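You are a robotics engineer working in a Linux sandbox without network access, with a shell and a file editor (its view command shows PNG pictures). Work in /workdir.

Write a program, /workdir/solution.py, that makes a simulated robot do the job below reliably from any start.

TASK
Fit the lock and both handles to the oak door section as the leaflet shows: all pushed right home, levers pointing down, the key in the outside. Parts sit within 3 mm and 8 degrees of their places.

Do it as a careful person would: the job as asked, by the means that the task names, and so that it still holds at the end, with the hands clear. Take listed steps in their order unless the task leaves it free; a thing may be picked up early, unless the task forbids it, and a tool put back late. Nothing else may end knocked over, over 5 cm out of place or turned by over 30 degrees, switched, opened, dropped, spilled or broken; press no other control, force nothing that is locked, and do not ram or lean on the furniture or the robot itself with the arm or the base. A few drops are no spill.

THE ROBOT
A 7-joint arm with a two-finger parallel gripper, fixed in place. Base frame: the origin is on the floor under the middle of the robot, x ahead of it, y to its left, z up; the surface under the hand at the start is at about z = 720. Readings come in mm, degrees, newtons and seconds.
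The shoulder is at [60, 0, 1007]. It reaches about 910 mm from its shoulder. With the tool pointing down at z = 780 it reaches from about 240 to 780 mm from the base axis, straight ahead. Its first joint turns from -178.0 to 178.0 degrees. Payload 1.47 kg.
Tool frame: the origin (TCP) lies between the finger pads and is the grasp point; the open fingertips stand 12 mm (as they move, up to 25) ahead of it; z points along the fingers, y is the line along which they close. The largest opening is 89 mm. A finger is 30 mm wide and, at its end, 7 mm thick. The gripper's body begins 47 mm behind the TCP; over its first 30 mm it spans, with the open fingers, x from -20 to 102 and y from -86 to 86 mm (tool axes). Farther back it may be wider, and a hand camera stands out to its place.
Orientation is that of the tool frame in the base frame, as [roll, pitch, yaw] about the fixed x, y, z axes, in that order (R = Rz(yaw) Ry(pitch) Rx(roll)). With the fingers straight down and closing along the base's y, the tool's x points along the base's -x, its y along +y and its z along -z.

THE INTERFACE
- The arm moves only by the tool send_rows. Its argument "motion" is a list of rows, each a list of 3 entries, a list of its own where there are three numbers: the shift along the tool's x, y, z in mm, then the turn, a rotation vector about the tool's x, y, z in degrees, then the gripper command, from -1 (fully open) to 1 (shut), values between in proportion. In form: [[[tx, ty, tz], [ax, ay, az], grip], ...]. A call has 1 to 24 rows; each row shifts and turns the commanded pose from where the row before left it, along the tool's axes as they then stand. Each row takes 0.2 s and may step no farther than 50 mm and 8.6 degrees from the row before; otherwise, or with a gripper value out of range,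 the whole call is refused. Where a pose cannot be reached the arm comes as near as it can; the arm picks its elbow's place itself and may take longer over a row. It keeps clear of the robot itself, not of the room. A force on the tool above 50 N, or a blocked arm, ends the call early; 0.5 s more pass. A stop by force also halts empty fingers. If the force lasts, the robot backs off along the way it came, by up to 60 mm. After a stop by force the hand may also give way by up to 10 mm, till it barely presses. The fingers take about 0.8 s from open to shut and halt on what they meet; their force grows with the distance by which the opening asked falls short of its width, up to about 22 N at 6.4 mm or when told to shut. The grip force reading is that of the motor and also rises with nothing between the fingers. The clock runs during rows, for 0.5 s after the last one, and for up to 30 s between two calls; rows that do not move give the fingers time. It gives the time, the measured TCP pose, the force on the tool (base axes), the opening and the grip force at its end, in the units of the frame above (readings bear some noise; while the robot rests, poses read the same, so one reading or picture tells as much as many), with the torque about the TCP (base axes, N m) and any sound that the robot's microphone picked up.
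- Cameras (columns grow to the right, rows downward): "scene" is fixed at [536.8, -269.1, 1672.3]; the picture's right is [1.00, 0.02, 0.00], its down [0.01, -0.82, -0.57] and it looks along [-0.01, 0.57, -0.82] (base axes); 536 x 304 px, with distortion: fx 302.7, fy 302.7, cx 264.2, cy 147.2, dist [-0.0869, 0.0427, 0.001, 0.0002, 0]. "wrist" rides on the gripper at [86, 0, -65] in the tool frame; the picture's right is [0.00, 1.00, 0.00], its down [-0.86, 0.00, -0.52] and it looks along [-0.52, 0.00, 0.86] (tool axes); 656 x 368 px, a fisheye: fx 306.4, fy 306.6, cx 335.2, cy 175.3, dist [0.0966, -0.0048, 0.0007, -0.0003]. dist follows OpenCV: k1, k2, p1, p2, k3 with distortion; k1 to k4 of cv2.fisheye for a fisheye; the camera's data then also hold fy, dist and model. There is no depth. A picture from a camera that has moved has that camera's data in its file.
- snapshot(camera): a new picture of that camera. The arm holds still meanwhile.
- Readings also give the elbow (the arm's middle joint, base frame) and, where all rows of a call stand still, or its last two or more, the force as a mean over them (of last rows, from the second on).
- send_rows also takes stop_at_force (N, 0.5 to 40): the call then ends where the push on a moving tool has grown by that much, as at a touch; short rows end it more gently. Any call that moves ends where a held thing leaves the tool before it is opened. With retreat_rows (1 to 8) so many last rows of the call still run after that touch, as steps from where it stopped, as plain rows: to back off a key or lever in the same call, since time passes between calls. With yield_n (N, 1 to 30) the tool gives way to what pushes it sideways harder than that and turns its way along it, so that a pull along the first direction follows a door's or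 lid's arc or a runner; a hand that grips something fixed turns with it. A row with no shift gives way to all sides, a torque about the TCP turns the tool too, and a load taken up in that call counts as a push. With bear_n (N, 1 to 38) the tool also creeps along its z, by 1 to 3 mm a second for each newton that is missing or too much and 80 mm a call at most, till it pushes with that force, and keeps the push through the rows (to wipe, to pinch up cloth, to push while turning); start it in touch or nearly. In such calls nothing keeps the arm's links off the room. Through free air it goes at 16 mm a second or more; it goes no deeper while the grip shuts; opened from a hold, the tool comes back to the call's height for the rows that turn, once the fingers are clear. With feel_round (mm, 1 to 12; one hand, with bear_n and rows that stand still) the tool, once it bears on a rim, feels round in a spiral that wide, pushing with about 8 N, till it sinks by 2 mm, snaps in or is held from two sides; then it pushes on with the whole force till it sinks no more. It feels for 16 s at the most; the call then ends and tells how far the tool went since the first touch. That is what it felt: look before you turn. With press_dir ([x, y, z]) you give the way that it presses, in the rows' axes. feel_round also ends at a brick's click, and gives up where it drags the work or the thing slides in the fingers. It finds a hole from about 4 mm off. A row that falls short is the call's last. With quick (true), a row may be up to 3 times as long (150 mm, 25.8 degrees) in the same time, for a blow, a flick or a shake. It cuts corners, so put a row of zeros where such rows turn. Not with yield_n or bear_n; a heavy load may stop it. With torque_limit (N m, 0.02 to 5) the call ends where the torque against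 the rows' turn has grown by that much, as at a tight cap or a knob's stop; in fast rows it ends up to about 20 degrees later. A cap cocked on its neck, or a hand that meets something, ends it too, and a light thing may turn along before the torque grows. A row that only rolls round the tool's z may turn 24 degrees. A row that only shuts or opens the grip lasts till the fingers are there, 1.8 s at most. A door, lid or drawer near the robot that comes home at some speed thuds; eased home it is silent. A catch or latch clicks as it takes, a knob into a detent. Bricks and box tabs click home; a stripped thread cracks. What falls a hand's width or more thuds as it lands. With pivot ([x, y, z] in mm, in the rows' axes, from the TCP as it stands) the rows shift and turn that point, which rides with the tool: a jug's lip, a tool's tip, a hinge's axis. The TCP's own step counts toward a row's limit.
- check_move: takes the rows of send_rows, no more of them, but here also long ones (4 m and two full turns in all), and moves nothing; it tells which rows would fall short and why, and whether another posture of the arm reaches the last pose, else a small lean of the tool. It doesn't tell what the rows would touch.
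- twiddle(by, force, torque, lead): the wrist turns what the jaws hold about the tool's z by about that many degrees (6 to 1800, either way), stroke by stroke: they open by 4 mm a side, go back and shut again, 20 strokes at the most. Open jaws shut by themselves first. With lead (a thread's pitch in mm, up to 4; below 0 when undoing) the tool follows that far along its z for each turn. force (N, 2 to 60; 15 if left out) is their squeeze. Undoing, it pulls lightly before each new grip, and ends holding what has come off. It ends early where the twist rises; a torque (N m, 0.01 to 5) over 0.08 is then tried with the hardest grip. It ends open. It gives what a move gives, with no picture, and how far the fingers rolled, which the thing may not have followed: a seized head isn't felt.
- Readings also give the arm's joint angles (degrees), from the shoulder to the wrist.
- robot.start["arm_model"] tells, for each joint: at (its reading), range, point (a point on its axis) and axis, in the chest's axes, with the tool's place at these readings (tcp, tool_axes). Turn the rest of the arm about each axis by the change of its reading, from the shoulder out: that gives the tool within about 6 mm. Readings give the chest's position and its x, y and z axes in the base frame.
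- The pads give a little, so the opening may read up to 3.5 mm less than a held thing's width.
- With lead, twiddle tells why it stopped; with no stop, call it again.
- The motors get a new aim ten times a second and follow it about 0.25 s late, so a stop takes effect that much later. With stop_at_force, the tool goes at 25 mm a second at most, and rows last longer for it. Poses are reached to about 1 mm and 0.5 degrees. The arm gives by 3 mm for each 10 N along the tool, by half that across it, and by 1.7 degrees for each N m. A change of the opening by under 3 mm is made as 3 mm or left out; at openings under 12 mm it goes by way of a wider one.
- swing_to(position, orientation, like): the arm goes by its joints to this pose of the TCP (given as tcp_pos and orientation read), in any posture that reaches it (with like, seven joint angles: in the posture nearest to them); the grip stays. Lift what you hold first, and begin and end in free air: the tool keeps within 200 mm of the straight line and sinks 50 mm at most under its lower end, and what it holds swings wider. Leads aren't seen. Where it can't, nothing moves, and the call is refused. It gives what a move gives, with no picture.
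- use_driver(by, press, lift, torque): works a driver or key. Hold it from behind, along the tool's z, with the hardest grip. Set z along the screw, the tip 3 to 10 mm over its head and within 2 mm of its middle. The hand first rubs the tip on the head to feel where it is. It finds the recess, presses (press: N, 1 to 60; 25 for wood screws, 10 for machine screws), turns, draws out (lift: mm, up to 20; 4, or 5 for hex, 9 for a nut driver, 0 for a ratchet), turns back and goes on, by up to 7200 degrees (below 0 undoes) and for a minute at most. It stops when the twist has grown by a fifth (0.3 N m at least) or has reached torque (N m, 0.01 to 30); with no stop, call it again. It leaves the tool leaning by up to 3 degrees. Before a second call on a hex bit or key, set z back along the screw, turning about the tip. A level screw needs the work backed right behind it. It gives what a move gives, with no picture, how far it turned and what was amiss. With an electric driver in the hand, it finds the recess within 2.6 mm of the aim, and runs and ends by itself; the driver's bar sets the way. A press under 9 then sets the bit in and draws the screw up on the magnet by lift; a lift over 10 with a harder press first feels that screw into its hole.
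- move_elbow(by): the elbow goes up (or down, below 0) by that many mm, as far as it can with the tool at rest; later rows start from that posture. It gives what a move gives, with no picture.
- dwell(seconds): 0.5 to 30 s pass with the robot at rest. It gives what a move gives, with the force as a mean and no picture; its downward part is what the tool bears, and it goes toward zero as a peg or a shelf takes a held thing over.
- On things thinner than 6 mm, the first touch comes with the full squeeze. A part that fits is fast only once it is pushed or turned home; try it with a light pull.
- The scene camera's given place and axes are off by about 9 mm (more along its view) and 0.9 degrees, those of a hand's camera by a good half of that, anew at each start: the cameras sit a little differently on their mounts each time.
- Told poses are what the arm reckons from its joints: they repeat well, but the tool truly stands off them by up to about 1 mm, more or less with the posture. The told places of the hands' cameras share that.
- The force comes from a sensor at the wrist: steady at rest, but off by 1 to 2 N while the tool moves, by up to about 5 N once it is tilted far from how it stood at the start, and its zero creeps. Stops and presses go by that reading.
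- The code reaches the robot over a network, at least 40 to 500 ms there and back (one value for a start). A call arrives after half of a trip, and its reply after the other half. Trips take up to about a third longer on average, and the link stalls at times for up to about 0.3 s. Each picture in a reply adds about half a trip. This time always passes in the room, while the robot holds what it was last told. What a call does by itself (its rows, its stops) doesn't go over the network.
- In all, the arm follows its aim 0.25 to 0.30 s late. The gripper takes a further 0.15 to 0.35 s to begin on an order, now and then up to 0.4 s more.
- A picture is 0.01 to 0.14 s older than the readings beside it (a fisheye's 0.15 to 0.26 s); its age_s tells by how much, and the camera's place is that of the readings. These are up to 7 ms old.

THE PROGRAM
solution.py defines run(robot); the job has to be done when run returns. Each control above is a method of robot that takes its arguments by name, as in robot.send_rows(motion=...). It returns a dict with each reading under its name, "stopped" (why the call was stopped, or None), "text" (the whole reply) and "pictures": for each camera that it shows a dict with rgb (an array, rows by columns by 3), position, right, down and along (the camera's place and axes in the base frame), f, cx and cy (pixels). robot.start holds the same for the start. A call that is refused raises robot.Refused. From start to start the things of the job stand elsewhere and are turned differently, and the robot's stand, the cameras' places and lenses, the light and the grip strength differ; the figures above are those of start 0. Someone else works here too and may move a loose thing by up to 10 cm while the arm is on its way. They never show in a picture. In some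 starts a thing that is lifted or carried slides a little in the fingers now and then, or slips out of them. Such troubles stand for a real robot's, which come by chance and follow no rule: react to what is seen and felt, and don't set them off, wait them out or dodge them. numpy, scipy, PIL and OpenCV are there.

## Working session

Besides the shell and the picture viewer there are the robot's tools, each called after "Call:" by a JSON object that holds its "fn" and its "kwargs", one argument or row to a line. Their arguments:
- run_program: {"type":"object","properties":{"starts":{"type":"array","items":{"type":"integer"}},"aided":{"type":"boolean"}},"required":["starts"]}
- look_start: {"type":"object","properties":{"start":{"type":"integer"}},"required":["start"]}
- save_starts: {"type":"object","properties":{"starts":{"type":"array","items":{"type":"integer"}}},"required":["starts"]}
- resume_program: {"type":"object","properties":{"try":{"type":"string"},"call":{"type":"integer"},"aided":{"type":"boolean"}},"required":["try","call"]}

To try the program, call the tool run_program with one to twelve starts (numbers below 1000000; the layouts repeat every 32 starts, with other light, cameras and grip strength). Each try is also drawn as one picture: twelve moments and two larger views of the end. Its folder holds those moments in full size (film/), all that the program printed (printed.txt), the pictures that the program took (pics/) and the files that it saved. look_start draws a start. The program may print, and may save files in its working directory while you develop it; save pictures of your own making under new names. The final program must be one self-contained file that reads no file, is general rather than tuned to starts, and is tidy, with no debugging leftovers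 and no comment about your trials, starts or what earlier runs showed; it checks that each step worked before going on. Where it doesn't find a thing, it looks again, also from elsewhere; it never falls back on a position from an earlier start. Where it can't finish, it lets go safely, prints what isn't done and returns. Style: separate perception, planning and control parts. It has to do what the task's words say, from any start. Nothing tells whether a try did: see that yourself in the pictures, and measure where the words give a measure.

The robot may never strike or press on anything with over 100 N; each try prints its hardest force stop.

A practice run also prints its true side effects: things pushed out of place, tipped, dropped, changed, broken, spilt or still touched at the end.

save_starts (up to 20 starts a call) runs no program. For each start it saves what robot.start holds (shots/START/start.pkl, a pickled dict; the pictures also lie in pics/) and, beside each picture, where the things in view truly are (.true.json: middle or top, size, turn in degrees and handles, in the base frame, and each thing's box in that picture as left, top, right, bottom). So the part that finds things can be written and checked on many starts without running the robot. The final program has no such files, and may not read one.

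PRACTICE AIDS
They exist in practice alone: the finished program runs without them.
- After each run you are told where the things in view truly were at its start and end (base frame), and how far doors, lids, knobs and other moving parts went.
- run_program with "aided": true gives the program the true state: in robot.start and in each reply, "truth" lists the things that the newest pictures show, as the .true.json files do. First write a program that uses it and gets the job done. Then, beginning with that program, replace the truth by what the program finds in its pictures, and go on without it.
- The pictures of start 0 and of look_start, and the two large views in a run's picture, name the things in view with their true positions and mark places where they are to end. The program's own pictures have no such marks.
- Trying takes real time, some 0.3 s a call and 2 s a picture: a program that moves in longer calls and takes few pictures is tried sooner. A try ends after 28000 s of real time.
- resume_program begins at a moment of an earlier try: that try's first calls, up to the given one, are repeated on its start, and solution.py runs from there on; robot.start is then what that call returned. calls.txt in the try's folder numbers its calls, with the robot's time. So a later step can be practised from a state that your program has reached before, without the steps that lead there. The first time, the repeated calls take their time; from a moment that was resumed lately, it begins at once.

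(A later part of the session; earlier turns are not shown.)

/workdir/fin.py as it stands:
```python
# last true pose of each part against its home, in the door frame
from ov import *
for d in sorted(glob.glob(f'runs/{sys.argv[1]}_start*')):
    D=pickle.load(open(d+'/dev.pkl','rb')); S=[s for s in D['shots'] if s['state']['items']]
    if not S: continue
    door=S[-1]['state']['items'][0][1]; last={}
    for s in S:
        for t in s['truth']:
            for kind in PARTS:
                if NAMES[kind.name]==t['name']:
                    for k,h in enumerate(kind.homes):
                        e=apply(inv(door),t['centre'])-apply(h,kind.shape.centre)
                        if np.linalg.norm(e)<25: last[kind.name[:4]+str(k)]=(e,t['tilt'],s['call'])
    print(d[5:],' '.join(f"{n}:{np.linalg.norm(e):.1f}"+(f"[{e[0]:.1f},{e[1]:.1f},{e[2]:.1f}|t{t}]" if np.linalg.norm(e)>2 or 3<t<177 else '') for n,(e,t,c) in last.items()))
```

```bash
cd /workdir && ./sm 053 2>&1 | cut -c1-220 | head -80; python3 fin.py 053 2>&1 | cut -c1-220 | head -60
```

```text
## runs/053_start100 [895] END clock 1489 cpu 143 wall 1973
[129]  err [-0.4 -0.9  0.9] SLID 
[847]    stop: None F [ 0.   0.4 -0.6] ['heard: thud']
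## runs/053_start128 [910] END clock 1626 cpu 155 wall 2100
[330]    stop: row 2: it sank and bears again, or is held from two sides [-0.8  0.5  0.2] []
[519]  err [0.3 0.1 0.2] SLID 
## runs/053_start129 [982] END clock 1744 cpu 163 wall 2252
[470]    stop: row 2: it sank and bears again, or is held from two sides [ 0.   0.3 -1.8] []
[683]  err [ 1.1 -0.6  0.2] SLID 
## runs/053_start130 [1681] END clock 3303 cpu 296 wall 3777
[1232]    stop: None F [-9.3 15.4 -1.1] ['heard: thud']
[1246]  inspect 4 keyhol0 0.56 -1.7(-1.0) keyhol1 0.64 -1.0(-0.8) cylind0 0.69 0.0(-0.4) key0 0.69 -1.1(-1.4) 
[1557] SETBACK not all parts are home
[1619] SETBACK not all parts are home
[1681] SETBACK not all parts are home
## runs/053_start131 [1295] END clock 2403 cpu 352 wall 2780
[387]  err [-0.1  0.9 -2.6] SLID 
[419]    stop: row 15: the held thing left the tool [ 0.1 -0.5 -0.7] ['heard: thud']
[424] SETBACK the rose slipped from the fingers
[637]    stop: row 17: the held thing left the tool [-0.3 -0.5  0. ] []
[642] SETBACK the lever slipped from the fingers
[668]  plan NONE 1s
[668]  clearing NONE 0s
[668]  clearing NONE 0s
[668]  clearing NONE 0s
[668]  clearing NONE 0s
[668] SETBACK there is no way to get at the lever
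[729]  err [ 0.4  0.1 -0.5] SLID 
[775]    stop: row 14: the held thing left the tool [ 0.1  0.3 -0.5] ['heard: thud']
[780] SETBACK the lever slipped from the fingers
## runs/053_start132 [978] END clock 1869 cpu 185 wall 2242
[195]    stop: row 4: the held thing left the tool [-0.1 -0.7 -0.2] []
[200] SETBACK the spindle slipped from the fingers
[533]    stop: row 2: it sank and bears again, or is held from two sides [-0.8  0.3  0. ] []
[694]  err [-2.7 -2.8  6. ] SLID DOUBT
[694] SETBACK the lever has moved far in the fingers
[695]  parking NONE 0s
[736] SETBACK something is not where it was
## runs/053_start144 [904] END clock 1592 cpu 162 wall 2027
[62]  err [ 1.1 -0.  -0.9] SLID 
[523]    stop: row 3: the held thing left the tool [0.1 0.6 0.1] []
[528] SETBACK the lever slipped from the fingers
## runs/053_start145 [1048] END clock 1808 cpu 218 wall 2275
[681] SETBACK the lever is not where it was
[788] SETBACK something is not where it was
## runs/053_start147 [1135] END clock 2044 cpu 216 wall 2417
[171]  plan NONE 0s
[185]  parking NONE 0s
[205] SETBACK the fingers had no room at the spindle
[294]  err [0.2 0.1 1.1] SLID 
[486]    stop: row 6: the held thing left the tool [0.  0.1 0.2] ['heard: thud']
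[489] SETBACK the rose slipped from the fingers
[568]  err [ 0.4  0.4 -1.6] SLID 
[780]  err [-0.8 -1.5 -0. ] SLID 
## runs/053_start154 [914] END clock 1568 cpu 176 wall 2039
[650]  err [11.8 -3.3 -1.1] SLID DOUBT
[650] SETBACK the lever has moved far in the fingers
[651]  parking NONE 0s
[735]    stop: row 15: the held thing left the tool [-0.3  1.2 -0.7] []
[739] SETBACK the lever slipped from the fingers
## runs/053_start155 [985] END clock 1669 cpu 153 wall 2168
[407]    stop: row 2: it sank and bears again, or is held from two sides [-0.5 -0.5 -0.6] []
[944]    stop: None F [-0.3 -0.1 -1. ] ['heard: thud']
## runs/053_start159 [881] END clock 1480 cpu 148 wall 1911
[287]    stop: row 13: the held thing left the tool [0.4 0.3 0.5] []
[291] SETBACK the keyhole plate slipped from the fingers
[527]  err [ 0.3  0.2 -0.1] SLID 
[686]  err [0.8 0.6 0.8] SLID 
[697]  err [-0.1  0.8  1.4] SLID 
[792]  err [ 0.1  1.4 -0.4] SLID 
053_start100 lock0:1.8 cyli0:1.7 spin0:1.2 keyh1:2.4[0.4,2.2,-0.8|t0] keyh0:1.5 rose0:2.1[0.1,2.1,0.1|t0] rose1:1.7 leve0:2.6[-0.5,2.2,-1.3|t1] leve1:2.0 key0:9.6[0.3,-9.1,-2.9|t7]
053_start128 lock0:0.9 cyli0:1.0 spin0:1.9 rose0:1.0 rose1:0.9 keyh1:1.2 keyh0:1.7 leve0:1.2 leve1:1.9 key0:1.4
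053_start129 lock0:0.8 cyli0:0.8 spin0:0.3 keyh0:1.5 keyh1:2.4[-0.2,2.1,-1.2|t0] rose1:0.7 rose0:1.1 leve0:2.1[0.9,1.2,-1.5|t1] leve1:1.8 key0:1.4
053_start130 lock0:1.1 cyli0:1.0 spin0:14.4[0.1,14.4,-1.3|t2] keyh0:1.3 keyh1:2.1[0.5,1.6,-1.2|t0] rose1:15.5[0.1,14.9,-4.3|t167] rose0:0.4 leve0:6.1[-0.7,5.5,-2.6|t7] leve1:13.2[1.5,12.6,-3.7|t4] key0:1.2
053_start131 lock0:0.9 cyli0:0.5 spin0:0.6 keyh0:1.4 keyh1:1.6 rose0:0.8 rose1:0.5 leve0:1.8 leve1:2.6[-1.4,-1.4,-1.7|t1] key0:2.1[-0.4,-1.5,-1.4|t2]
053_start132 lock0:1.1 cyli0:1.4 spin0:0.8 keyh0:1.3 keyh1:2.2[0.6,1.9,-0.9|t0] rose0:1.3 rose1:1.1 leve0:1.5 leve1:0.5 key0:1.8
053_start144 lock0:0.5 cyli0:1.5 spin0:0.4 rose1:0.7 keyh0:0.9 keyh1:1.0 rose0:0.2 leve0:1.6 leve1:1.7 key0:1.4
053_start145 lock0:0.7 cyli0:0.9 spin0:0.8 keyh1:0.8 keyh0:0.5 rose0:0.8 rose1:1.0 leve0:0.8 leve1:1.0 key0:0.5
053_start147 lock0:1.4 cyli0:1.3 spin0:0.9 keyh1:2.0 keyh0:1.8 rose0:1.1 rose1:1.5 leve0:2.1[-0.3,-0.7,-2.0|t2] leve1:2.4[0.5,-2.1,-1.1|t1] key0:1.8
053_start154 lock0:2.3[-2.0,0.1,1.1|t0] cyli0:2.4[-1.9,0.0,1.4|t0] spin0:2.5[-1.9,0.8,1.5|t0] keyh1:2.5[-2.1,1.3,0.3|t0] keyh0:1.5 rose0:2.2[-1.1,1.0,1.6|t0] rose1:2.4[-1.9,-0.1,1.5|t0] leve0:2.4[-2.4,0.3,0.2|t1] leve1:1
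053_start155 lock0:0.6 cyli0:1.0 spin0:0.8 keyh1:1.6 keyh0:1.2 rose0:0.3 rose1:0.4 leve0:1.7 leve1:1.9 key0:12.8[0.4,-12.4,-3.1|t7]
053_start159 lock0:0.6 cyli0:0.9 spin0:0.2 keyh1:1.7 keyh0:1.1 rose1:0.8 rose0:0.7 leve0:1.7 leve1:1.9 key0:0.9
```

```bash
cd /workdir && wc -l src/*.py && cat src/job.py
```

```text
   106 src/arm.py
   181 src/cam.py
   120 src/debug.py
   113 src/fit.py
    83 src/geo.py
   151 src/grips.py
   423 src/job.py
    60 src/kin.py
    82 src/kinds.py
   161 src/models.py
   526 src/plan.py
   463 src/scene.py
   193 src/shape.py
  2662 total
# =============================================================================
# Control: the job
# =============================================================================

TOUCH = 4.0                         # N
PUSHES = 10, 10, 16, 25             # N, for a part that stays out
MOST_FEEDS = 9
MOST_MOVES = 90
MOST_SEARCHES = 4                   # of the whole bench, for one part
MOST_TRIES = 14                     # at moving one part


class Job:
    """Finds the parts, and fits them one by one."""

    def __init__(self, robot):
        self.arm, self.scene, self.load, self.searches = Arm(robot), Scene(), None, 0
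        self.nudged, self.troubles = Counter(), (Setback, robot.Refused, ValueError)
        self.planner = Planner(Kinematics(robot.start), self.arm.mount, self.scene)

    # ---- going and looking ----

    def travel(self, goal):
        """Go to the goal by a free way; whether there is one."""
        load = self.load and (self.load.part.shape, self.load.held)
        obstacles = self.planner.obstacles(self.load and self.load.part)
        if self.planner.gap(self.arm.tool, self.arm.width, obstacles, 0, load) < 0:
            self.arm.slide(raised(self.arm.tool, 40 * Z), 4, TOUCH)
        legs = self.planner.route(self.arm.tool, self.arm.q, goal, self.arm.width, obstacles, load)
        for leg in legs or ():
            start = self.arm.tool
            if not self.arm.go(leg):
                self.arm.slide(in_steps(self.arm.tool, start, 25, 5)[0], 3, 2 * TOUCH)
                self.arm.slide(raised(self.arm.tool, APPROACH * Z), 4, 2 * TOUCH)
                self.feel_load()
                raise Setback("the arm was stopped on its way")
        self.feel_load()
        return legs is not None

    def go_to(self, goal):
        if not self.travel(goal):
            raise Setback("there is no free way")

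    def rise(self, height):
        """Take the tool up to this height over the bench, if it is lower and there is a way."""
        if (rise := self.scene.height + height - self.arm.tool[2, 3]) > 0:
            self.travel(raised(self.arm.tool, rise * Z))

    def look_from(self, poses):
        return [self.arm.picture() for T in poses if self.travel(T)]

    def survey(self):
        """Find the door, set the camera's place by it, and find all else."""
        pictures = []
        for views, spots in self.planner.door_searches():
            pictures += self.look_from(views)
            if self.scene.find_door(spots, pictures):
                break
        else:
            raise Setback("the door section is not to be seen")
        pictures += self.look_from(self.planner.bench_views(0))
        self.scene.calibrate(pictures)
        self.scene.find_missing(pictures, self.scene.door.centre, BENCH_RADIUS)
        self.scene.calibrate(pictures + self.look_from(self.planner.door_views((-1, 1))))

    def search(self, pictures=()):
        """Look for what is missing: round the place where it was lost, or else over the whole bench, each time from other places."""
        lost = list(self.scene.lost)
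        self.searches = 0 if lost else self.searches + 1
        centre, radius = (np.r_[lost[0].centre[:2], self.scene.height], 250) if lost else (self.scene.door.centre, BENCH_RADIUS)
        at_door = self.scene.door.distance(centre[None], 160) < 160
        pictures = [*pictures, *self.look_from(self.planner.wide_views(centre) if lost else self.planner.bench_views(self.searches))]
        close = self.look_from(self.planner.door_views((-1, 1))) if at_door else []
        self.rise(330)
        self.scene.review(pictures + close, centre, radius)
        if not lost:
            self.scene.map_bench(pictures)
        for item in lost if close else ():
            self.scene.find_hanging(item, close)
        self.scene.find_missing(pictures + close, centre, radius, tumbled=True)
        self.scene.lost = []
        if close and self.scene.inspect(close):
            self.make_good((-1, 1))

    def examine(self, thing, count):
        """Look closely at this thing and its neighbours, and more widely for any that are gone."""
        pictures = self.look_from(self.planner.views_round(thing, count))
        self.scene.review(pictures, thing.centre, 130)
        if self.scene.lost:
            self.search(pictures)
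            raise Setback("something is not where it was")
        return pictures

    # ---- holding ----

    def feel_load(self):
        """Tell by the opening whether the load is still between the pads as it was."""
        if self.load and not self.load.in_doubt and abs(self.arm.width - self.load.contact.width) > 3.5:
            self.arm.rest(5)
            self.load.in_doubt = True
        if self.load and self.arm.width < 1.2:
            part, self.load, part.T = self.load.part, None, self.arm.tool @ self.load.held
            part.home = self.planner.entered(part)
            self.scene.forget(part)
            self.arm.open_to(12)
            raise Setback(f"the {part.kind.name} slipped from the fingers")

    def watch_load(self):
        """Take a picture, and see in it how the load sits in the fingers."""
        self.feel_load()
        picture, part = self.arm.picture(), self.load.part
        self.load.see(picture.in_tool_frame(self.scene.without(part)))
        part.T = picture.tool @ self.load.held
        return picture

    def trust_load(self, site):
        """A load whose pose is in doubt goes nowhere but onto the bench."""
        if self.load.in_doubt and site.base is not None:
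            raise Setback(f"the {self.load.part.kind.name} has moved far in the fingers")

    def held_grip(self):
        return Grip(self.load.contact, inv(self.load.held), 0.0, self.load.exact)

    def pick(self, part, move):
        take, grip = move.take, move.grip
        self.arm.open_to(take.opening)
        self.go_to(raised(take.tool, APPROACH * take.away))
        try:
            for gap, step in ((20, 4), (0, 1.0)):
                if not self.scene.confirm(part, self.arm.picture()):
                    raise Setback(f"the {part.kind.name} is not where it was")
                goal = raised(part.T @ grip.tool, gap * take.away)
                if not self.arm.slide(goal, step, TOUCH) and gap_between(self.arm.tool, goal)[0] > 2.5:
                    raise Setback(f"the hand met something on its way to the {part.kind.name}")
            self.scene.confirm(part, self.arm.picture())
            load = Load(part, grip, self.arm.tool)
            self.arm.open_to(0)
            if abs(self.arm.width - grip.width) > 2.5:
                raise Setback(f"the fingers did not close right on the {part.kind.name}")
            load.see(self.arm.picture().in_tool_frame(self.scene.without(part)))
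            if not self.arm.slide(raised(self.arm.tool, take.lift), 4, 14) and self.arm.rest(5) > 1.2:
                raise Setback(f"the {part.kind.name} does not come up")
        except Setback:
            part.failed.append(grip)
            self.let_go(take)
            raise
        self.load = load
        self.watch_load()

    def let_go(self, stance):
        self.load = None
        self.arm.open_to(stance.opening)
        self.arm.slide(raised(self.arm.tool, 12 * stance.away), 3)
        self.arm.slide(raised(self.arm.tool, (APPROACH - 12) * stance.away), 12)

    def park(self):
        """Put the load away, and make good whatever it has pushed out of place."""
        self.watch_load()
        move = self.planner.parking(self.load.part, self.held_grip(), self.load.in_doubt)
        with contextlib.suppress(Setback):
            if move is not None:
                self.put(move)
        if self.load:
            self.set_down()
        if self.scene.fitted():
            self.make_good((-1, 1))

    def set_down(self):
        """Lower the load onto a free spot of the bench, however it comes to lie."""
        part = self.load.part
        any(self.travel(T) for T in self.planner.over_free_spots(part, self.load.held, self.arm.width))
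        height = apply(self.arm.tool @ self.load.held, part.shape.outline)[:, 2].min() - self.scene.height
        self.arm.slide(raised(self.arm.tool, -(height + 10) * Z), 1.5, TOUCH)
        part.T = self.arm.tool @ self.load.held
        self.let_go(Stance(self.arm.tool, Z, self.arm.width + 12, 0))

    def nudge(self, part):
        """Push or drag the part to where the fingers have room; if that doesn't help, it goes another way."""
        self.nudged[part.kind] += 1
        ways = self.planner.ways_out(part)
        pushes, drags = ([(*nudge, on_top) for nudge in itertools.islice(self.planner.nudges(part, ways, on_top), count)]
                         for on_top, count in ((False, 2), (True, 2 * (part.kind is not LOCK))))
        if not (nudges := pushes[:1] + drags[:1] + pushes[1:] + drags[1:]):
            raise Setback(f"there is no way to get at the {part.kind.name}")
        start, shove, on_top = nudges[(self.nudged[part.kind] - 1) // 2 % len(nudges)]
        self.arm.open_to(0)
        self.go_to(raised(start, APPROACH * Z))
        if self.arm.slide(raised(start, 4 * on_top * Z), 3, TOUCH):
            if on_top:
                self.arm.press(raised(start, -14 * Z), 4)
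            before = self.arm.tool
            self.arm.slide(raised(self.arm.goal, shove - 1.3 * on_top * Z), 2, 12)
            part.T = raised(part.T, (self.arm.tool - before)[:3, 3] * (1, 1, 0) - 6 * (not on_top) * unit(shove))
        self.arm.slide(raised(self.arm.tool, APPROACH * Z), 8)

    def make_room(self, part):
        """Move the part, or one that is in its way, into the open."""
        for thing in [part, *self.scene.neighbours(part, 25)] if len(part.failed) < 3 else ():
            if thing is not part and self.planner.clearing(thing):
                self.examine(thing, 3)
            if move := self.planner.clearing(thing):
                self.pick(thing, move)
                return self.park()
        part.failed.clear()
        if not self.scene.in_holder(part):
            self.nudge(part)

    # ---- putting in ----

    def sound(self, site):
        """Touch the door's top with the load's leading end, which tells its height better than a picture."""
        load, touches = self.load, []
        for resting, point in self.planner.soundings(load.part.kind, site):
            if not touches:
                self.go_to(raised(resting, 16 * Z) @ inv(load.held))
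                self.watch_load()
                self.trust_load(site)
            self.arm.slide(raised(resting, 3 * Z) @ inv(load.held), 2, TOUCH)
            touches.append((self.arm.touch_down(8, 0.6), point))
            self.arm.slide(raised(self.arm.tool, 8 * Z), 4)
        self.arm.slide(raised(self.arm.tool, -30 * site.way), 10)
        load.touches, load.in_doubt = touches, load.in_doubt or any(tool is None for tool, _ in touches)
        self.trust_load(site)

    def aim(self, site):
        """Look at the load and the site; where the load has to go, by the arm's own reckoning."""
        picture, load = self.watch_load(), self.load
        told = picture.tool
        target = told @ inv(self.scene.register(picture, site.base)) @ self.scene.target(load.part, site, picture)
        if load.touches and site.sideways:
            heights = [apply(inv(self.scene.door.T) @ tool @ load.held, point)[2] for tool, point in load.touches]
            roll = np.degrees((heights[0] - heights[-1]) / (2 * FITTINGS[load.part.kind].pegs or 1))
            target = nudged(target, site.way, 0, np.mean(heights) - (target - site.T)[2, 3], roll)
            load.in_doubt |= abs(np.mean(heights)) > 5
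        self.trust_load(site)
        return target

    def approach(self, site):
        """Bring the load right before its site; where it has to go."""
        for _ in range(4):
            self.trust_load(site)
            if site.sideways:
                self.sound(site)
            self.go_to(raised(site.T, -(site.depth + 24) * site.way) @ inv(self.load.held))
            self.lead(self.aim(site), site, site.depth + 5, 4)
            target = self.aim(site)
            if self.load.touches or not site.sideways:
                return target
            self.lead(target, site, site.depth + 24, 4, None)
        raise Setback(f"the {self.load.part.kind.name} doesn't stay put in the fingers")

    def short_of(self, target, site):
        return (target - self.arm.tool @ self.load.held)[:3, 3] @ site.way

    def lead(self, target, site, short, step, force=TOUCH):
        """Lead the load to this far short of the target; how far short it comes to be."""
        self.arm.slide(raised(target, -short * site.way) @ inv(self.load.held), step, force)
        return self.short_of(target, site)

    def feed(self, target, site, short, end):
        """Lead the load on from this far short of the target, slowly at first; how far short it comes to be."""
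        for goal, step in ((max(end, short - 12), 0.6), (end, 1.2)):
            if short > goal and (short := self.lead(target, site, goal, step)) > goal + 1:
                break
        return short

    def work_in(self, site, end, enough, attempt):
        """Lead the load in; how far short it comes to be. A lead-in moves it as it pushes; on a rim it feels round."""
        aim, short = self.approach(site), site.depth + 5
        offset, feels = np.zeros(3), itertools.cycle(np.multiply(GROPES, 1 + 0.8 * attempt) if site.home is None else FEELS)
        feel = next(feels)
        for _ in range(MOST_FEEDS if site.depth else 1):
            target = nudged(raised(aim, offset), site.way, *feel)
            self.lead(target, site, short, 1.0, None)
            unloaded = self.arm.force
            short = self.feed(target, site, short, end)
            if enough <= short < 15 and FITTINGS[self.load.part.kind].pegs:
                self.arm.feel_in(site.way, 2, 10)
                return self.short_of(target, site)
            if short < enough:
                break
            push = self.arm.force - unloaded
            sideways = push - (push @ site.way) * site.way
            led = np.linalg.norm(sideways) > 0.6 and (site.home is not None or short < site.depth - 5)
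            if led and np.linalg.norm(offset + 0.6 * unit(sideways)) < 3:
                offset = offset + 0.6 * unit(sideways)
            else:
                feel = next(feels)
            short = self.lead(target, site, short + 2.5, 1.5, None)
            self.watch_load()
            if self.load.in_doubt:
                break
        return short

    def put(self, move):
        """Bring the load to its site, and let it go once it is borne there; whether that worked.

        The spindle slides more easily than the first lever goes on, so that lever is pressed home while it bears on it.
        """
        site, part = move.site, self.load.part
        end, enough = ((move.leave.short, FITTINGS[part.kind].most_short + 1.5) if site.home is not None else
                       (-1.5, max(3, site.depth / 5)) if site.base else (-6, 12))
        lever = part.kind is LEVER and site.home is not None
        first_lever = lever and self.scene.unfitted(LEVER) == 2
        for attempt in range(2):
            short = self.work_in(site, 15, 17, attempt) if first_lever else self.work_in(site, end, enough, attempt)
            if first_lever and short < 17 and self.arm.touch_down(6, 2) is not None or lever and short < enough:
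                self.arm.press(raised(self.arm.tool, (short - end + 3) * (site.way + 0.04 * first_lever * Z)), 10)
                short = self.short_of(site.T, site)
            if short < enough and (not site.sideways or self.arm.touch_down(6, 1.5) is not None):
                self.feel_load()
                self.scene.place(part, site, max(short, 0))
                self.let_go(move.leave)
                return True
            self.arm.slide(raised(self.arm.tool, (self.short_of(site.T, site) - site.depth - 24) * site.way), 3)
        return False

    def push(self, part, way, force):
        """Push a part that is in the door towards its home, with the fingers."""
        opening, above, start, end = self.planner.pushing(part, way)
        self.arm.open_to(opening)
        self.go_to(above)
        picture = self.arm.picture()
        bias = picture.tool.copy() @ inv(self.scene.register(picture, self.scene.door))
        if self.arm.slide(bias @ start, 4, TOUCH):
            self.arm.press(bias @ end, force)
            part.T = self.scene.home_of(part)
            self.arm.slide(bias @ raised(end, -10 * way), 5)
        self.arm.slide(raised(self.arm.tool, APPROACH * Z), 15)

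    def make_good(self, sides):
        """Look at the door from these sides, and push home whatever stands out; whether all is home."""
        pushes = Counter()
        while proud := self.scene.inspect(self.look_from(self.planner.door_views(sides))):
            carriers = [part for part in proud if part.kind.through]        # other parts ride on these
            if any(pushes[part] == len(PUSHES) for part in proud):
                return False
            for part in carriers or proud:
                self.push(part, self.scene.way_home(part), PUSHES[pushes[part]])
                pushes[part] += 1
            sides = (-1, 1)
        return True

    def advance(self, part):
        """Move the part once: into the door, or to where it can be taken better."""
        if not self.scene.reconsider(part, self.examine(part, 3)):
            raise Setback(f"what was taken for a {part.kind.name} is another part")
        move = self.planner.next_move(part) if len(part.failed) < 3 else None
        if move is None:
            self.scene.dead_ends.append(part.centre)
            self.make_room(part)
            raise Setback(f"the fingers had no room at the {part.kind.name}")
        if move.site.base in self.scene.of(*BOARDS):
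            pictures = self.examine(Thing(part.shape, move.site.T), 2)
            if self.scene.find_in_holder(move.site.base, part.kind, pictures, SURE + 0.03):
                raise Setback(f"there is a {part.kind.name} in the holder already")
        self.pick(part, move)
        move = self.planner.carry_on(part, self.held_grip(), move)
        if move is None:
            return self.park()
        if not self.put(move):
            raise Setback(f"the {part.kind.name} does not go in")
        if part.home is not None:
            if part.kind is not KEY:
                self.push(part, move.site.way, 10)
            self.make_good(self.scene.sides_of(move.site.way) if part.kind.anchor is None else (-1, 1))

    def next_step(self):
        """The kinds of part that the first unfinished step still needs."""
        return next(filter(None, ([kind for kind in kinds if self.scene.unfitted(kind)] for kinds in STEPS)), [])

    def assemble(self):
        """Work through the steps, going back to one that has come undone; whether all is home in the end."""
        tries, failed_checks = Counter(), 0
        for _ in range(MOST_MOVES):
            kinds = self.next_step()
            loose = [part for part in self.scene.of(*kinds) if part.home is None and tries[part.kind] < MOST_TRIES * len(part.kind.homes)]
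            part = min(loose, key=lambda part: (part.setbacks, not self.scene.at_door(part), kinds.index(part.kind), -part.support), default=None)
            searches = MOST_SEARCHES if any(map(self.scene.lacks, kinds)) and not part else 2 * bool(kinds)
            try:
                if self.load:
                    self.park()
                elif self.scene.lost or self.scene.missing() and self.searches < searches:
                    self.search()
                elif part:
                    tries[part.kind] += 1
                    self.advance(part)
                elif kinds or failed_checks >= 3:
                    break
                elif self.make_good((-1, 1)) and not self.next_step():
                    return True
                else:
                    raise Setback("not all parts are home")
            except self.troubles as trouble:
                print(f"Trying again: {trouble}.")
                failed_checks += not kinds
                if part:
                    part.setbacks += 1
        return False

    def withdraw(self):
        """Leave nothing in the hand, and the hand clear."""
        with contextlib.suppress(*self.troubles):
            if self.load:
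                self.set_down()
            self.rise(330)

    def run(self):
        done = False
        try:
            self.survey()
            done = self.assemble()
        except self.troubles as trouble:
            print(f"Giving up: {trouble}.")
        finally:
            self.withdraw()
            undone = [kind.name for kinds in STEPS for kind in kinds for _ in range(self.scene.unfitted(kind))]
            print("All parts are fitted and home." if done else
                  f"Not fitted: {', '.join(undone)}." if undone else "Not all parts could be pushed right home.")


def run(robot):
    Job(robot).run()
```

```bash
cd /workdir && cat src/scene.py
```

```text
# =============================================================================
# Perception: what stands where
# =============================================================================

BENCH_HEIGHT = 720.0                # roughly; the door's foot tells it better
SURE = 0.38                         # the least support with which a thing counts as seen
PLAIN = 0.5                         # with more, there is no need to look for a better pose
WEAK = 0.3                          # will do for a part for which there is nothing better
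GONE = 0.28                         # with less, a thing is no longer there
FAINT = 0.25                        # likewise, of the support by its edges just where they should be
HOME_TOLERANCE = 1.5
MOST_SLACK = 2.1
SPINDLE_PLAY = 2.3                  # degrees, in the lock's hub
GAUGE_LENGTHS = 0, -3, 3, -7, 7, -12, 12, -20, 20
SEATED = (2, 2, 0.4, 3, 3, 4)        # how far a part in a holder may be from where the holder has it
BENCH_CELL = 10.0
BENCH_RADIUS = 600.0                # the parts lie this near the door
SLIPS = [(0, 0, 0), (0, 4, 0), (0, 9, 0), (4, 0, 0), (-4, 0, 0), (0, 0, 9), (0, 0, -9)]     # along, across, round
LONGEST_SLIDE = 9.0, 14.0           # in the fingers, that pictures still follow
REACH = 930.0                       # nothing farther from the base axis can be picked up


def best_of(items):
    return max(items, key=lambda item: item.support, default=None)


def over_slab(base, points):
    """Whether the points lie well within the outline of the slab on which a board or the door stands."""
    return np.all(np.abs(apply(inv(base.T), points)[..., :2]) < base.shape.solids[0].corners.max(0)[:2] - 6, -1)


class Scene:
    """The door, the bench top, the things that have been found, and those that were where they no longer are."""

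    def __init__(self):
        self.door, self.items, self.bench, self.walls = None, [], np.zeros((0, 3)), []
        self.rim, self.lost, self.refuted, self.fully_on, self.dead_ends = None, [], [], [], []

    def without(self, *items):
        return [item for item in self.items if item not in items]

    def of(self, *kinds):
        return [item for item in self.items if item.kind in kinds]

    @property
    def foot(self):
        """The door's frame, lowered to the bench."""
        return self.door.T @ shift(0, 0, -DOOR_HEIGHT)

    @property
    def height(self):
        return BENCH_HEIGHT if self.door is None else self.foot[2, 3]

    def fitted(self):
        return [item for item in self.items if item.home is not None]

    def inland(self, points):
        """How far the points lie within the bench's rim."""
        return -(points[..., :2] @ self.rim[:, :2].T + self.rim[:, 2]).max(-1)

    def over_bench(self, item):
        return item.kind not in PARTS or self.inland(item.centre) > -item.shape.radius / 2

    def in_holder(self, part):
        return any(part.clearance(board, 0) < -2.5 for board in self.of(*BOARDS))

    def at_door(self, item):
        return item.clearance(self.door, 30) < 30

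    def neighbours(self, part, gap):
        """The loose parts, out of their holders, that lie this near to the part; the nearest first."""
        loose = [other for other in self.without(part) if other.kind in PARTS and other.home is None and not self.in_holder(other)]
        return sorted((other for other in loose if part.clearance(other, gap) < gap), key=lambda other: part.clearance(other, gap))

    def lift_needed(self, part):
        """How far the part has to rise to be well clear of what it sits in."""
        least = 45 + max(0, self.height - apply(part.T, part.shape.outline)[:, 2].min())
        return next((rise for rise in (least, 75, 100) if all(Thing(part.shape, shift(0, 0, rise - 12) @ part.T).clearance(base, 0) > -2.5
                                                              for base in self.of(DOOR, *BOARDS))), least)

    def free_spots(self, part, count):
        """Points of the bench, apart from each other and from dead ends, with the most room round them for the part."""
        points = self.bench[np.abs(np.linalg.norm(self.bench[:, :2], axis=1) - 550) < 190][::5]
        radius = np.linalg.norm(points[:, :2], axis=1)
        room = np.min([cdist(points[:, :2], apply(item.T, item.shape.outline[::3])[:, :2]).min(1) for item in self.without(part)], 0)
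        bare = (cdist(points, self.bench) < part.shape.radius + 25).sum(1) * BENCH_CELL ** 2 / (np.pi * (part.shape.radius + 25) ** 2)
        worth = np.minimum(room, part.shape.radius + 70) + 200 * bare + 0.6 * np.minimum(self.inland(points), 140) - 0.25 * np.abs(radius - 520)
        worth -= 60 * (cdist(points, np.reshape(self.dead_ends, (-1, 3))) < 70).sum(1)
        spots = []
        for _ in range(count):
            spots.append(np.r_[points[np.argmax(worth), :2], self.height])
            worth[np.linalg.norm(points - spots[-1], axis=1) < 90] = -np.inf
        return spots

    def weigh(self, item, pictures, others, give=None):
        """Fit the item to the pictures that show it best, and note their support; give starts with the item's y, levelled."""
        large = item.shape.radius > 150
        views = best_pictures(item.centre[None], pictures, others, 8 if large else 5)[0]
        if views:
            fit([item], views, others, give or ((20, 20, 6, 1, 1, 10) if large else (10, 10, 4, 8, 8, 12)),
                (12, 6, 3) if large else (8, 4, 2.5), frame(item.centre, item.T[:3, 1] + 1e-6 * X, Z))
        item.support = support(item, views, others) * min(1, 0.6 + 0.2 * len(views)) if views else 0.0
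        return item

    def polish(self, item, pictures, others, give=None):
        """Weigh the item, and its look-alike poses too; it takes the best of them."""
        self.weigh(item, pictures, others, give)
        apart = [other for other in others if item.clearance(other, 0) > -4]
        for _ in range(3):
            least = 0 if self.sunk(item) else item.support + 0.01
            rivals = [self.weigh(Item(item.kind, item.T @ doubt), pictures, others, give) for doubt in item.kind.doubts]
            rival = best_of(rival for rival in rivals if rival.support > least and self.has_room(rival, apart))
            if rival is None:
                break
            item.T, item.support = rival.T, rival.support
        return item

    def worth(self, item):
        """The item's support, less for each failed move, and for each time that a close look has shown no such thing there."""
        refutals = sum(other.kind is item.kind and np.linalg.norm(other.centre - item.centre) < 8 for other in self.refuted)
        return item.support - 0.12 * refutals - 0.05 * item.setbacks

    def seek(self, kind, spots, pictures, others, tumbled=False):
        """The best borne out thing of this kind near the spots that is clear of the others, or None."""
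        for picture in pictures:
            picture.explain(others, self.of(DOOR, *BOARDS) if tumbled else ())
        poses = search(kind.shape, kind.tumbles if tumbled else kind.rests, spots, pictures, others, 40 * tumbled)
        guesses, found = filter(self.over_bench, (Item(kind, T) for T in poses)), []
        for _ in range(4 if kind in PARTS else 1):
            batch = [self.weigh(item, pictures, others) for item in itertools.islice(guesses, 24)]
            found = sorted(found + [item for item in batch if self.has_room(item, others)], key=self.worth, reverse=True)
            if found and self.worth(found[0]) > SURE + 0.05:
                break
        found = [self.polish(item, pictures, others) for item in found[:4] if self.worth(item) > self.worth(found[0]) - 0.1]
        return max((item for item in found if self.has_room(item, others)), key=self.worth, default=None)

    def seek_part(self, kind, pictures, centre, radius, others, tumbled):
        """The best borne out part of this kind round the centre: at rest on the level, or else, if asked, in any attitude."""
        found = self.seek(kind, self.resting_spots(centre, radius), pictures, others)
        if tumbled and (found is None or self.worth(found) < PLAIN):
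            rival = self.seek(kind, self.odd_spots(centre, radius, others), pictures, others, True)
            if rival is not None and self.worth(rival) > max(SURE, 0 if found is None else self.worth(found) + 0.05):
                return rival
        return found

    def settle(self, part):
        """Put a loose part that is seen to all but touch the bench, or the slab of a board or of the door, right onto it."""
        lowest = apply(part.T, part.shape.outline)[:, 2].min()
        slabs = [apply(base.T, base.shape.solids[0].corners)[:, 2].max() for base in self.of(DOOR, *BOARDS) if over_slab(base, part.centre)]
        for top in (self.height, *slabs) if part.home is None and not self.in_holder(part) else ():
            if -5 < lowest - top < 2:
                part.T = shift(0, 0, top - lowest) @ part.T
                break

    def sunk(self, item):
        """Whether it is a part that would reach into the bench, or into the slab of a board or of the door."""
        if item.kind not in PARTS:
            return False
        points = apply(item.T, item.shape.outline)
        points = points[(np.linalg.norm(points - item.centre, axis=1) < 45) & (self.inland(points) > 0)]
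        over = [over_slab(base, points) for base in self.of(DOOR, *BOARDS)]
        return np.any(points[:, 2] < self.height + BOARD_THICKNESS * np.any(over, 0) - 5)

    def has_room(self, item, others):
        cores = apply(item.T, item.shape.spheres[:, :3])
        return not self.sunk(item) and all(item.clearance(other, 0) > -6 and (other.kind is not item.kind or other.distance(cores, 0) > -2)
                                           for other in others)

    def find_door(self, spots, pictures):
        door = self.seek(DOOR, spots, pictures, [])
        if door is not None and door.support > 0.25:
            self.door, self.items = door, [door]
        return self.door is not None

    def calibrate(self, pictures):
        """Fix the door's pose and the camera's place on the hand together."""
        for _ in range(2):
            self.polish(self.door, pictures, [])
            fit([self.door], pictures, [], (10, 10, 10, 1, 1, 5), (10, 6, 4, 2.5, 2), mount_give=(6, 6, 6, 1, 1, 1))
        self.door.support = support(self.door, pictures)

    def map_bench(self, pictures):
        """Find the points round the door where the pictures show bare bench top."""
        steps = np.arange(-700, 701, BENCH_CELL)
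        local = np.array([(a, b, 0) for a, b in itertools.product(steps, steps)])
        points = apply(self.foot, local)
        tones = np.array([np.where(picture.visible(points, self.items)[:, None],
                                   picture.sample(picture.project(points)[None])[0], np.nan) for picture in pictures])
        hues = np.dstack([np.log(tones[..., :1] + 15) / 15, tones[..., 1:] / (tones[..., :1] + 15)])
        usual = np.nanmedian(hues[:, self.door.shape.solids[0].distance(local - DOOR_HEIGHT * Z) < 60], (0, 1))
        votes = (np.abs(hues - usual).max(2) < 0.06).sum(0)
        bare = (votes > 0.6 * np.isfinite(tones[..., 0]).sum(0)).reshape(len(steps), -1).astype(np.uint8)
        bare = cv2.morphologyEx(bare, cv2.MORPH_OPEN, np.ones((3, 3)))
        patches = cv2.connectedComponents(cv2.dilate(bare, np.ones((5, 5))))[1] * bare
        self.bench = np.unique(np.r_[self.bench, points[patches.ravel() == np.bincount(patches[patches > 0]).argmax()]], axis=0)
        self.put_up_walls()

    def put_up_walls(self):
        """Note the bench's rim, and bar the room beside it, which hasn't been looked at."""
        self.rim, local = ConvexHull(self.bench[:, :2]).equations, apply(inv(self.foot), self.bench)
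        self.walls = [Thing(Shape().box(local[:, 0].min() + 100, 600, y, y + side * 60, 0, 600, edges=False), self.foot)
                      for side, y in ((-1, local[:, 1].min() - 80), (1, local[:, 1].max() + 80))]

    def resting_spots(self, centre, radius):
        """Spots round the centre, on the bench and on the boards, near which a part could lie."""
        spots = spots_round(np.r_[centre[:2], self.foot[2, 3]], radius)
        spots = spots[np.linalg.norm(spots[:, :2], axis=1) < REACH]
        on_bench = np.array([np.any(np.abs(self.bench - spot).max(1) < CELL) for spot in spots])
        on_board = np.array([any(board.distance(spot[None], CELL) < CELL / 2 for board in self.of(DOOR, *BOARDS)) for spot in spots])
        return np.r_[spots[on_bench], spots[on_board] + BOARD_THICKNESS * Z]

    def odd_spots(self, centre, radius, others):
        """Spots round the centre near which a part could lean on one of the others, or lie on top of it."""
        beside = [spot for spot in self.resting_spots(centre, radius) if any(other.distance(spot[None] + 5 * Z, 70) < 70 for other in others)]
        tops = np.concatenate([apply(thing.T, thing.shape.ledges) for thing in self.of(DOOR, *BOARDS)])
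        near = np.linalg.norm((tops - centre)[:, :2], axis=1) < radius
        return np.r_[np.reshape(beside, (-1, 3)), tops[near & (tops[:, 2] > self.height + 14)]]

    def to_beat(self, kind):
        """The worth of the least borne out among as many things of this kind as there should be; zero if there are too few."""
        worths = sorted((max(self.worth(item), 0.1) if item.home is None else 1.0 for item in self.of(kind)), reverse=True)
        return [*worths, 0, 0][max(1, len(kind.homes)) - 1]

    def lacks(self, kind):
        return self.to_beat(kind) == 0

    def unfitted(self, kind):
        """How many homes of this kind are still empty."""
        return len(kind.homes) - sum(item.kind is kind for item in self.fitted())

    def missing(self):
        return [kind for kind in BOARDS + LEAFLETS + PARTS if self.to_beat(kind) < GONE]

    def keep(self, item, least=SURE):
        if item is not None and self.worth(item) > least:
            self.items.append(item)
        return item in self.items

    def forget(self, item):
        self.items.remove(item)
        self.lost.append(item)

    def find_missing(self, pictures, centre, radius, tumbled=False):
        """Search these pictures for boards, leaflets, parts in their holders, loose parts, and better rivals to doubtful ones."""
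        spots = spots_round(np.r_[centre[:2], self.height], radius + 100)
        for kinds, least in ((BOARDS, SURE), (LEAFLETS, PLAIN)):
            while self.keep(best_of(filter(None, (self.seek(kind, spots, pictures, self.items) for kind in filter(self.lacks, kinds)))), least):
                pass
        if not len(self.bench):
            self.map_bench(pictures)
        for board, kind in ((board, kind) for board in self.of(*BOARDS) for kind in board.kind.holders if self.to_beat(kind) < PLAIN):
            self.find_in_holder(board, kind, pictures, self.to_beat(kind))
        for kind in PARTS:
            while self.lacks(kind) and self.keep(self.seek_part(kind, pictures, centre, radius, self.items, tumbled), WEAK):
                pass
        for kind in PARTS:
            while 0 < (bar := self.to_beat(kind)) < PLAIN and self.keep(
                    self.seek_part(kind, pictures, centre, radius, self.items, tumbled and bar < GONE), max(SURE, bar + 0.02)):
                pass

    def find_in_holder(self, board, kind, pictures, least):
        """Whether the pictures show a part in the board's holder for this kind that wasn't known to be there."""
        held = [self.weigh(Item(kind, board.T @ T), pictures, self.items, SEATED) for T in board.kind.holders[kind]]
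        best = self.polish(best_of(held), pictures, self.items, SEATED)
        return self.has_room(best, self.without(board)) and self.keep(best, max(SURE, least))

    def find_hanging(self, part, pictures):
        """See whether a part that was lost on its way into the door has stayed in it; the lock may have stuck aslant."""
        found = []
        if part.home is not None and self.lacks(part.kind):
            self.gauge(part, pictures)
            part.support = support(part, pictures, self.items)
            found.append(part)
        for tilt, rise in itertools.product((-36, -24, -12, 12, 24, 36), (0, 15, 30)) if part.kind is LOCK and self.lacks(LOCK) else ():
            stuck = Item(LOCK, self.door.T @ shift(0, 0, rise + 1.4 * abs(tilt) - 37) @ turn(Y, tilt) @ shift(0, 0, 37))
            fit([stuck], pictures, self.items, (8, 1, 8, 1, 6, 1), (16, 8, 4, 2.5), stuck.T)
            stuck.support = support(stuck, pictures, self.items) - 0.05
            found.append(stuck)
        self.keep(best_of(found), SURE if part.kind.through else PLAIN - 0.05)

    def reconsider(self, part, pictures):
        """Give a part that is in doubt a pose that the pictures bear out clearly better; whether it is of its kind at all."""
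        others = self.without(part)
        if part.setbacks or part.support < SURE + 0.05:
            rival = self.seek_part(part.kind, pictures, part.centre, CELL, others, True)
            if rival is not None and rival.support > part.support + 0.06:
                part.T, part.support = rival.T, rival.support
        if part.kind in LOOK_ALIKES:
            kind, step = LOOK_ALIKES[part.kind]
            pegged = self.pegs_up(part, pictures)
            rival = pegged or self.polish(Item(kind, part.T @ step), pictures, others)
            if rival.kind is part.kind:
                part.T = rival.T
            elif (pegged or rival.support > part.support + 0.06) and self.unfitted(kind):
                self.items = [*others, rival]
        self.settle(part)
        return part in self.items

    def pegs_up(self, disc, pictures):
        """The rose that a lying disc has to be if the pictures show pegs on its upper face; else None."""
        others, middle = self.without(disc), disc.T @ shift(0, -4.9 * (disc.kind is ROSE), 0)
        faces = [middle @ turn(Z, 180 * (middle[2, 1] < 0)) @ shift(0, 4.9, 0) @ turn(Y, roll) for roll in range(0, 180, 6)]
        supports = [edge_support(Thing(PEGS, T), pictures, others) for T in faces] if abs(middle[2, 1]) > 0.6 else [0]
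        if max(supports) < FAINT:
            return None
        return self.weigh(Item(ROSE, faces[np.argmax(supports)]), pictures, others, (0.5, 0.5, 0.5, 1, 1, 4))

    def shows(self, item, pictures, share):
        """In how many of the pictures this share of the item is in view."""
        points, count = apply(item.T, item.shape.points), 0
        for picture in pictures:
            front = points[~item.hides(picture.eye, points)]
            near = np.linalg.norm(item.centre - picture.eye) < 550
            count += near and picture.visible(front, self.without(item)).mean() > share
        return count

    def refit(self, item, pictures):
        """Fit a loose thing anew; a part is taken to rest level unless the pictures clearly say otherwise."""
        kind, others = item.kind, self.without(item)
        if kind not in PARTS:
            return self.polish(item, pictures, others, (4, 4, 1.5, 0.3, 0.3, 2))
        free = self.polish(Item(kind, item.T), pictures, others, (4, 4, 3, 6, 6, 6))
        flat = best_of(self.polish(Item(kind, T), pictures, others, (4, 4, 1, 6 if kind.wheel and abs(T[2, 1]) < 0.1 else 0.1, 0.1, 6))
                       for T in kind.levelled(item.T) + kind.levelled(free.T))
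        best = flat if flat is not None and flat.support > free.support - 0.05 else free
        item.T, item.support = best.T, best.support
        self.settle(item)
        return item

    def review(self, pictures, centre, radius):
        """Fit the loose things near the centre to new pictures, and forget those that are gone."""
        for item in self.of(*BOARDS, *LEAFLETS) + self.of(*PARTS):
            near = item.home is None and item.distance(centre[None], radius) < radius
            views = best_pictures(item.centre[None], pictures, self.without(item), 8)[0] if near else []
            before = Item(item.kind, item.T)
            if self.shows(item, views, 0.6 if item.kind in PARTS else 0.4) >= 2 and self.refit(item, views).support < GONE:
                self.forget(item)
                self.refuted.append(before)

    def confirm(self, part, picture):
        """Fit a part that is about to be taken to a close picture; whether it is still there."""
        seen = Item(part.kind, part.T)
        fit([seen], [picture], self.without(part), (0.7, 0.7, 0.3, 0.2, 0.2, 0.4), (8, 4, 2.5))
        there = edge_support(seen, [picture], self.without(part)) > FAINT
        part.T = seen.T if there else part.T
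        return there

    def register(self, picture, base):
        """Correct the picture's tool pose by the door or a board in it, and return that pose."""
        if base is not None:
            items = [base, *self.fitted()] if base is self.door else [base]
            body = [Thing(item.shape, item.T) for item in items]
            give = (0.8, 0.8, 0.8, 0.12, 0.12, 0.12) if base is self.door else (1.5, 1.5, 0.8, 0.15, 0.15, 0.4)
            fit(body, [picture], self.without(*items), give, (6, 3, 2), shift(picture.tool[:3, 3]))
            picture.move_to(base.T @ inv(body[0].T) @ picture.tool)
        return picture.tool

    def homes(self, kind):
        """The kind's homes in the door's frame. A spindle that bears just one lever tips within its play."""
        levers, hub = [item.home for item in self.fitted() if item.kind is LEVER], SPINDLE.homes[0]
        tilt = SPINDLE_PLAY * (levers.count(0) - levers.count(1)) * (kind in (SPINDLE, LEVER))
        return [hub @ turn(X, tilt) @ inv(hub) @ home for home in kind.homes]

    def home_of(self, part):
        return self.door.T @ self.homes(part.kind)[part.home]

    def target(self, part, site, picture):
        """The part's pose at the site, moved sideways along with what it goes on or into, as the picture shows that."""
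        for anchor in self.of(part.kind.anchor) if site.home is not None else ():
            end = anchor.shape.outline[:, 1].max() * -np.sign(site.way @ anchor.T[:3, 1]) * Y
            seen, sideways = Thing(anchor.shape, anchor.T), self.door.T[:3, 0]
            give = (0.2, 0.5, 0.1, 1.0, 0.1, 1.0) if anchor.kind is SPINDLE else (0.3, 0.5, 0.1, 0.1, 0.1, 0.1)
            fit([seen], [picture], self.without(anchor), give, (4, 2), anchor.T)
            offset = apply(seen.T, end) - apply(self.home_of(anchor), end)
            return shift((offset @ sideways) * sideways + (part.kind is KEY) * (offset @ site.way) * site.way) @ site.T
        return site.T

    def place(self, part, site, short):
        """Note that the part stands so far short of the site. Once all of a kind are fitted, any more were seen amiss."""
        if part.kind is LEVER:
            self.fully_on = [item for item in self.fitted() if item.kind is LEVER and self.shortfall(item) < MOST_SLACK]
        part.home = site.home
        part.T = shift(-short * site.way) @ (site.T if site.home is None else self.home_of(part))
        if not self.unfitted(part.kind):
            self.items = [item for item in self.items if item.kind is not part.kind or item.home is not None]

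    def sides_of(self, way):
        """The door's sides, -1 outside and 1 inside, that show a part which went in this way."""
        return (1,) if way @ self.door.T[:3, 1] < -0.5 else (-1,)

    def way_home(self, part):
        """The direction from a part in the door towards its home."""
        axis = self.home_of(part)[:3, :3] @ part.kind.entry
        return -axis if part.kind.through and (self.home_of(part) - part.T)[:3, 3] @ axis < 0 else axis

    def shortfall(self, part):
        return (self.home_of(part) - part.T)[:3, 3] @ self.way_home(part)

    def slack(self, part):
        """How far from home the part is best left: two levers that move as one with the spindle share a small gap."""
        shares = [self.shortfall(lever) / 2 for lever in self.fitted() if lever.kind is part.kind is LEVER]
        return sum(shares) if len(shares) == 2 and 0.6 < sum(shares) < MOST_SLACK else 0.0

    def gauge(self, part, pictures):
        """See how far a part in the door stands from its home."""
        home, others, entry = self.home_of(part), self.without(part), part.kind.entry
        rivals = [Item(part.kind, part.T)] + [Item(part.kind, home @ shift(length * entry)) for length in GAUGE_LENGTHS]
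        swing = (2, 1.5, 1) if part.kind is LEVER else (0.3, 0.3, 0.3)
        for rival in rivals:
            fit([rival], pictures, others, np.r_[0.3 + 2.5 * np.abs(entry), swing], (6, 3, 2), rival.T)
            rival.support = edge_support(rival, pictures, others) + 0.02 * (rival is rivals[0])
        best = best_of(rivals)
        part.T, part.support = home @ shift((apply(inv(home), best.T[:3, 3]) @ entry) * entry), best.support

    def inspect(self, pictures):
        """Gauge the parts in the door that the pictures show, and forget those that have come off; those that aren't home."""
        for picture in pictures:
            self.register(picture, self.door)
        gauged = []
        for part in self.fitted():
            if self.shows(part, pictures, 0.04 if part.kind.through else 0.15):
                self.gauge(part, pictures)
                if part.support < FAINT and part.kind not in (LOCK, CYLINDER, SPINDLE) and self.shows(part, pictures, 0.3):
                    self.forget(part)
                else:
                    gauged.append(part)
        return [part for part in gauged if self.shortfall(part) > max(HOME_TOLERANCE, self.slack(part) + 0.6)]


class Load:
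    """A part between the pads. Its pose in the tool frame follows from where it lay and from the pictures since.

    A touch is the tool's pose when a point of the part met the door's top. After a long slide its pose is in doubt.
    """

    def __init__(self, part, grip, tool):
        self.part, self.contact, self.exact = part, grip.contact, grip.exact
        self.held = self.guess = grip.contact.seated(inv(tool) @ part.T)
        self.views, self.touches, self.supports, self.in_doubt = [], [], [], False

    def fitted(self, T, slip, views, give, reaches):
        line = T[:3, :3] @ self.contact.line
        about = frame(apply(T, self.contact.point), line, np.cross(line, Y))
        item = Item(self.part.kind, about @ twist((slip[0], 0, slip[1], 0, slip[2], 0)) @ inv(about) @ T)
        fit([item], views, [], give, reaches, about)
        item.support = edge_support(item, views[-1:])
        return item

    def see(self, view):
        """Take in a new picture, given in the tool frame."""
        earlier, roll = self.views[-3:], 0.1 if self.contact.flat or self.part.kind is ROSE else 1.0
        seen = self.fitted(self.guess, SLIPS[0], [*earlier, view], (0.5, 0.2, 0.3, roll, 0.3, 0.2), (5, 3, 2))
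        self.views = [*earlier, view]
        if earlier:
            slid = best_of(self.fitted(seen.T, slip, [view], (3, 0.2, 3, 4 * roll, 6, 0.2), (12, 6, 3, 2)) for slip in SLIPS)
            gain, loss = slid.support - seen.support, edge_support(seen, earlier) - edge_support(slid, earlier)
            if gain >= 0.04 and gain + loss >= 0.16:
                slide = gap_between(*(item.T @ shift(self.contact.point) for item in (seen, slid)))
                self.in_doubt |= bool(np.any(np.greater(slide, LONGEST_SLIDE)))
                seen, self.guess, self.views, self.touches = slid, slid.T, [view], []
        self.held = seen.T
        self.supports.append(seen.support)
        self.in_doubt |= seen.support < 0.48 * np.mean(self.supports[:2])
```

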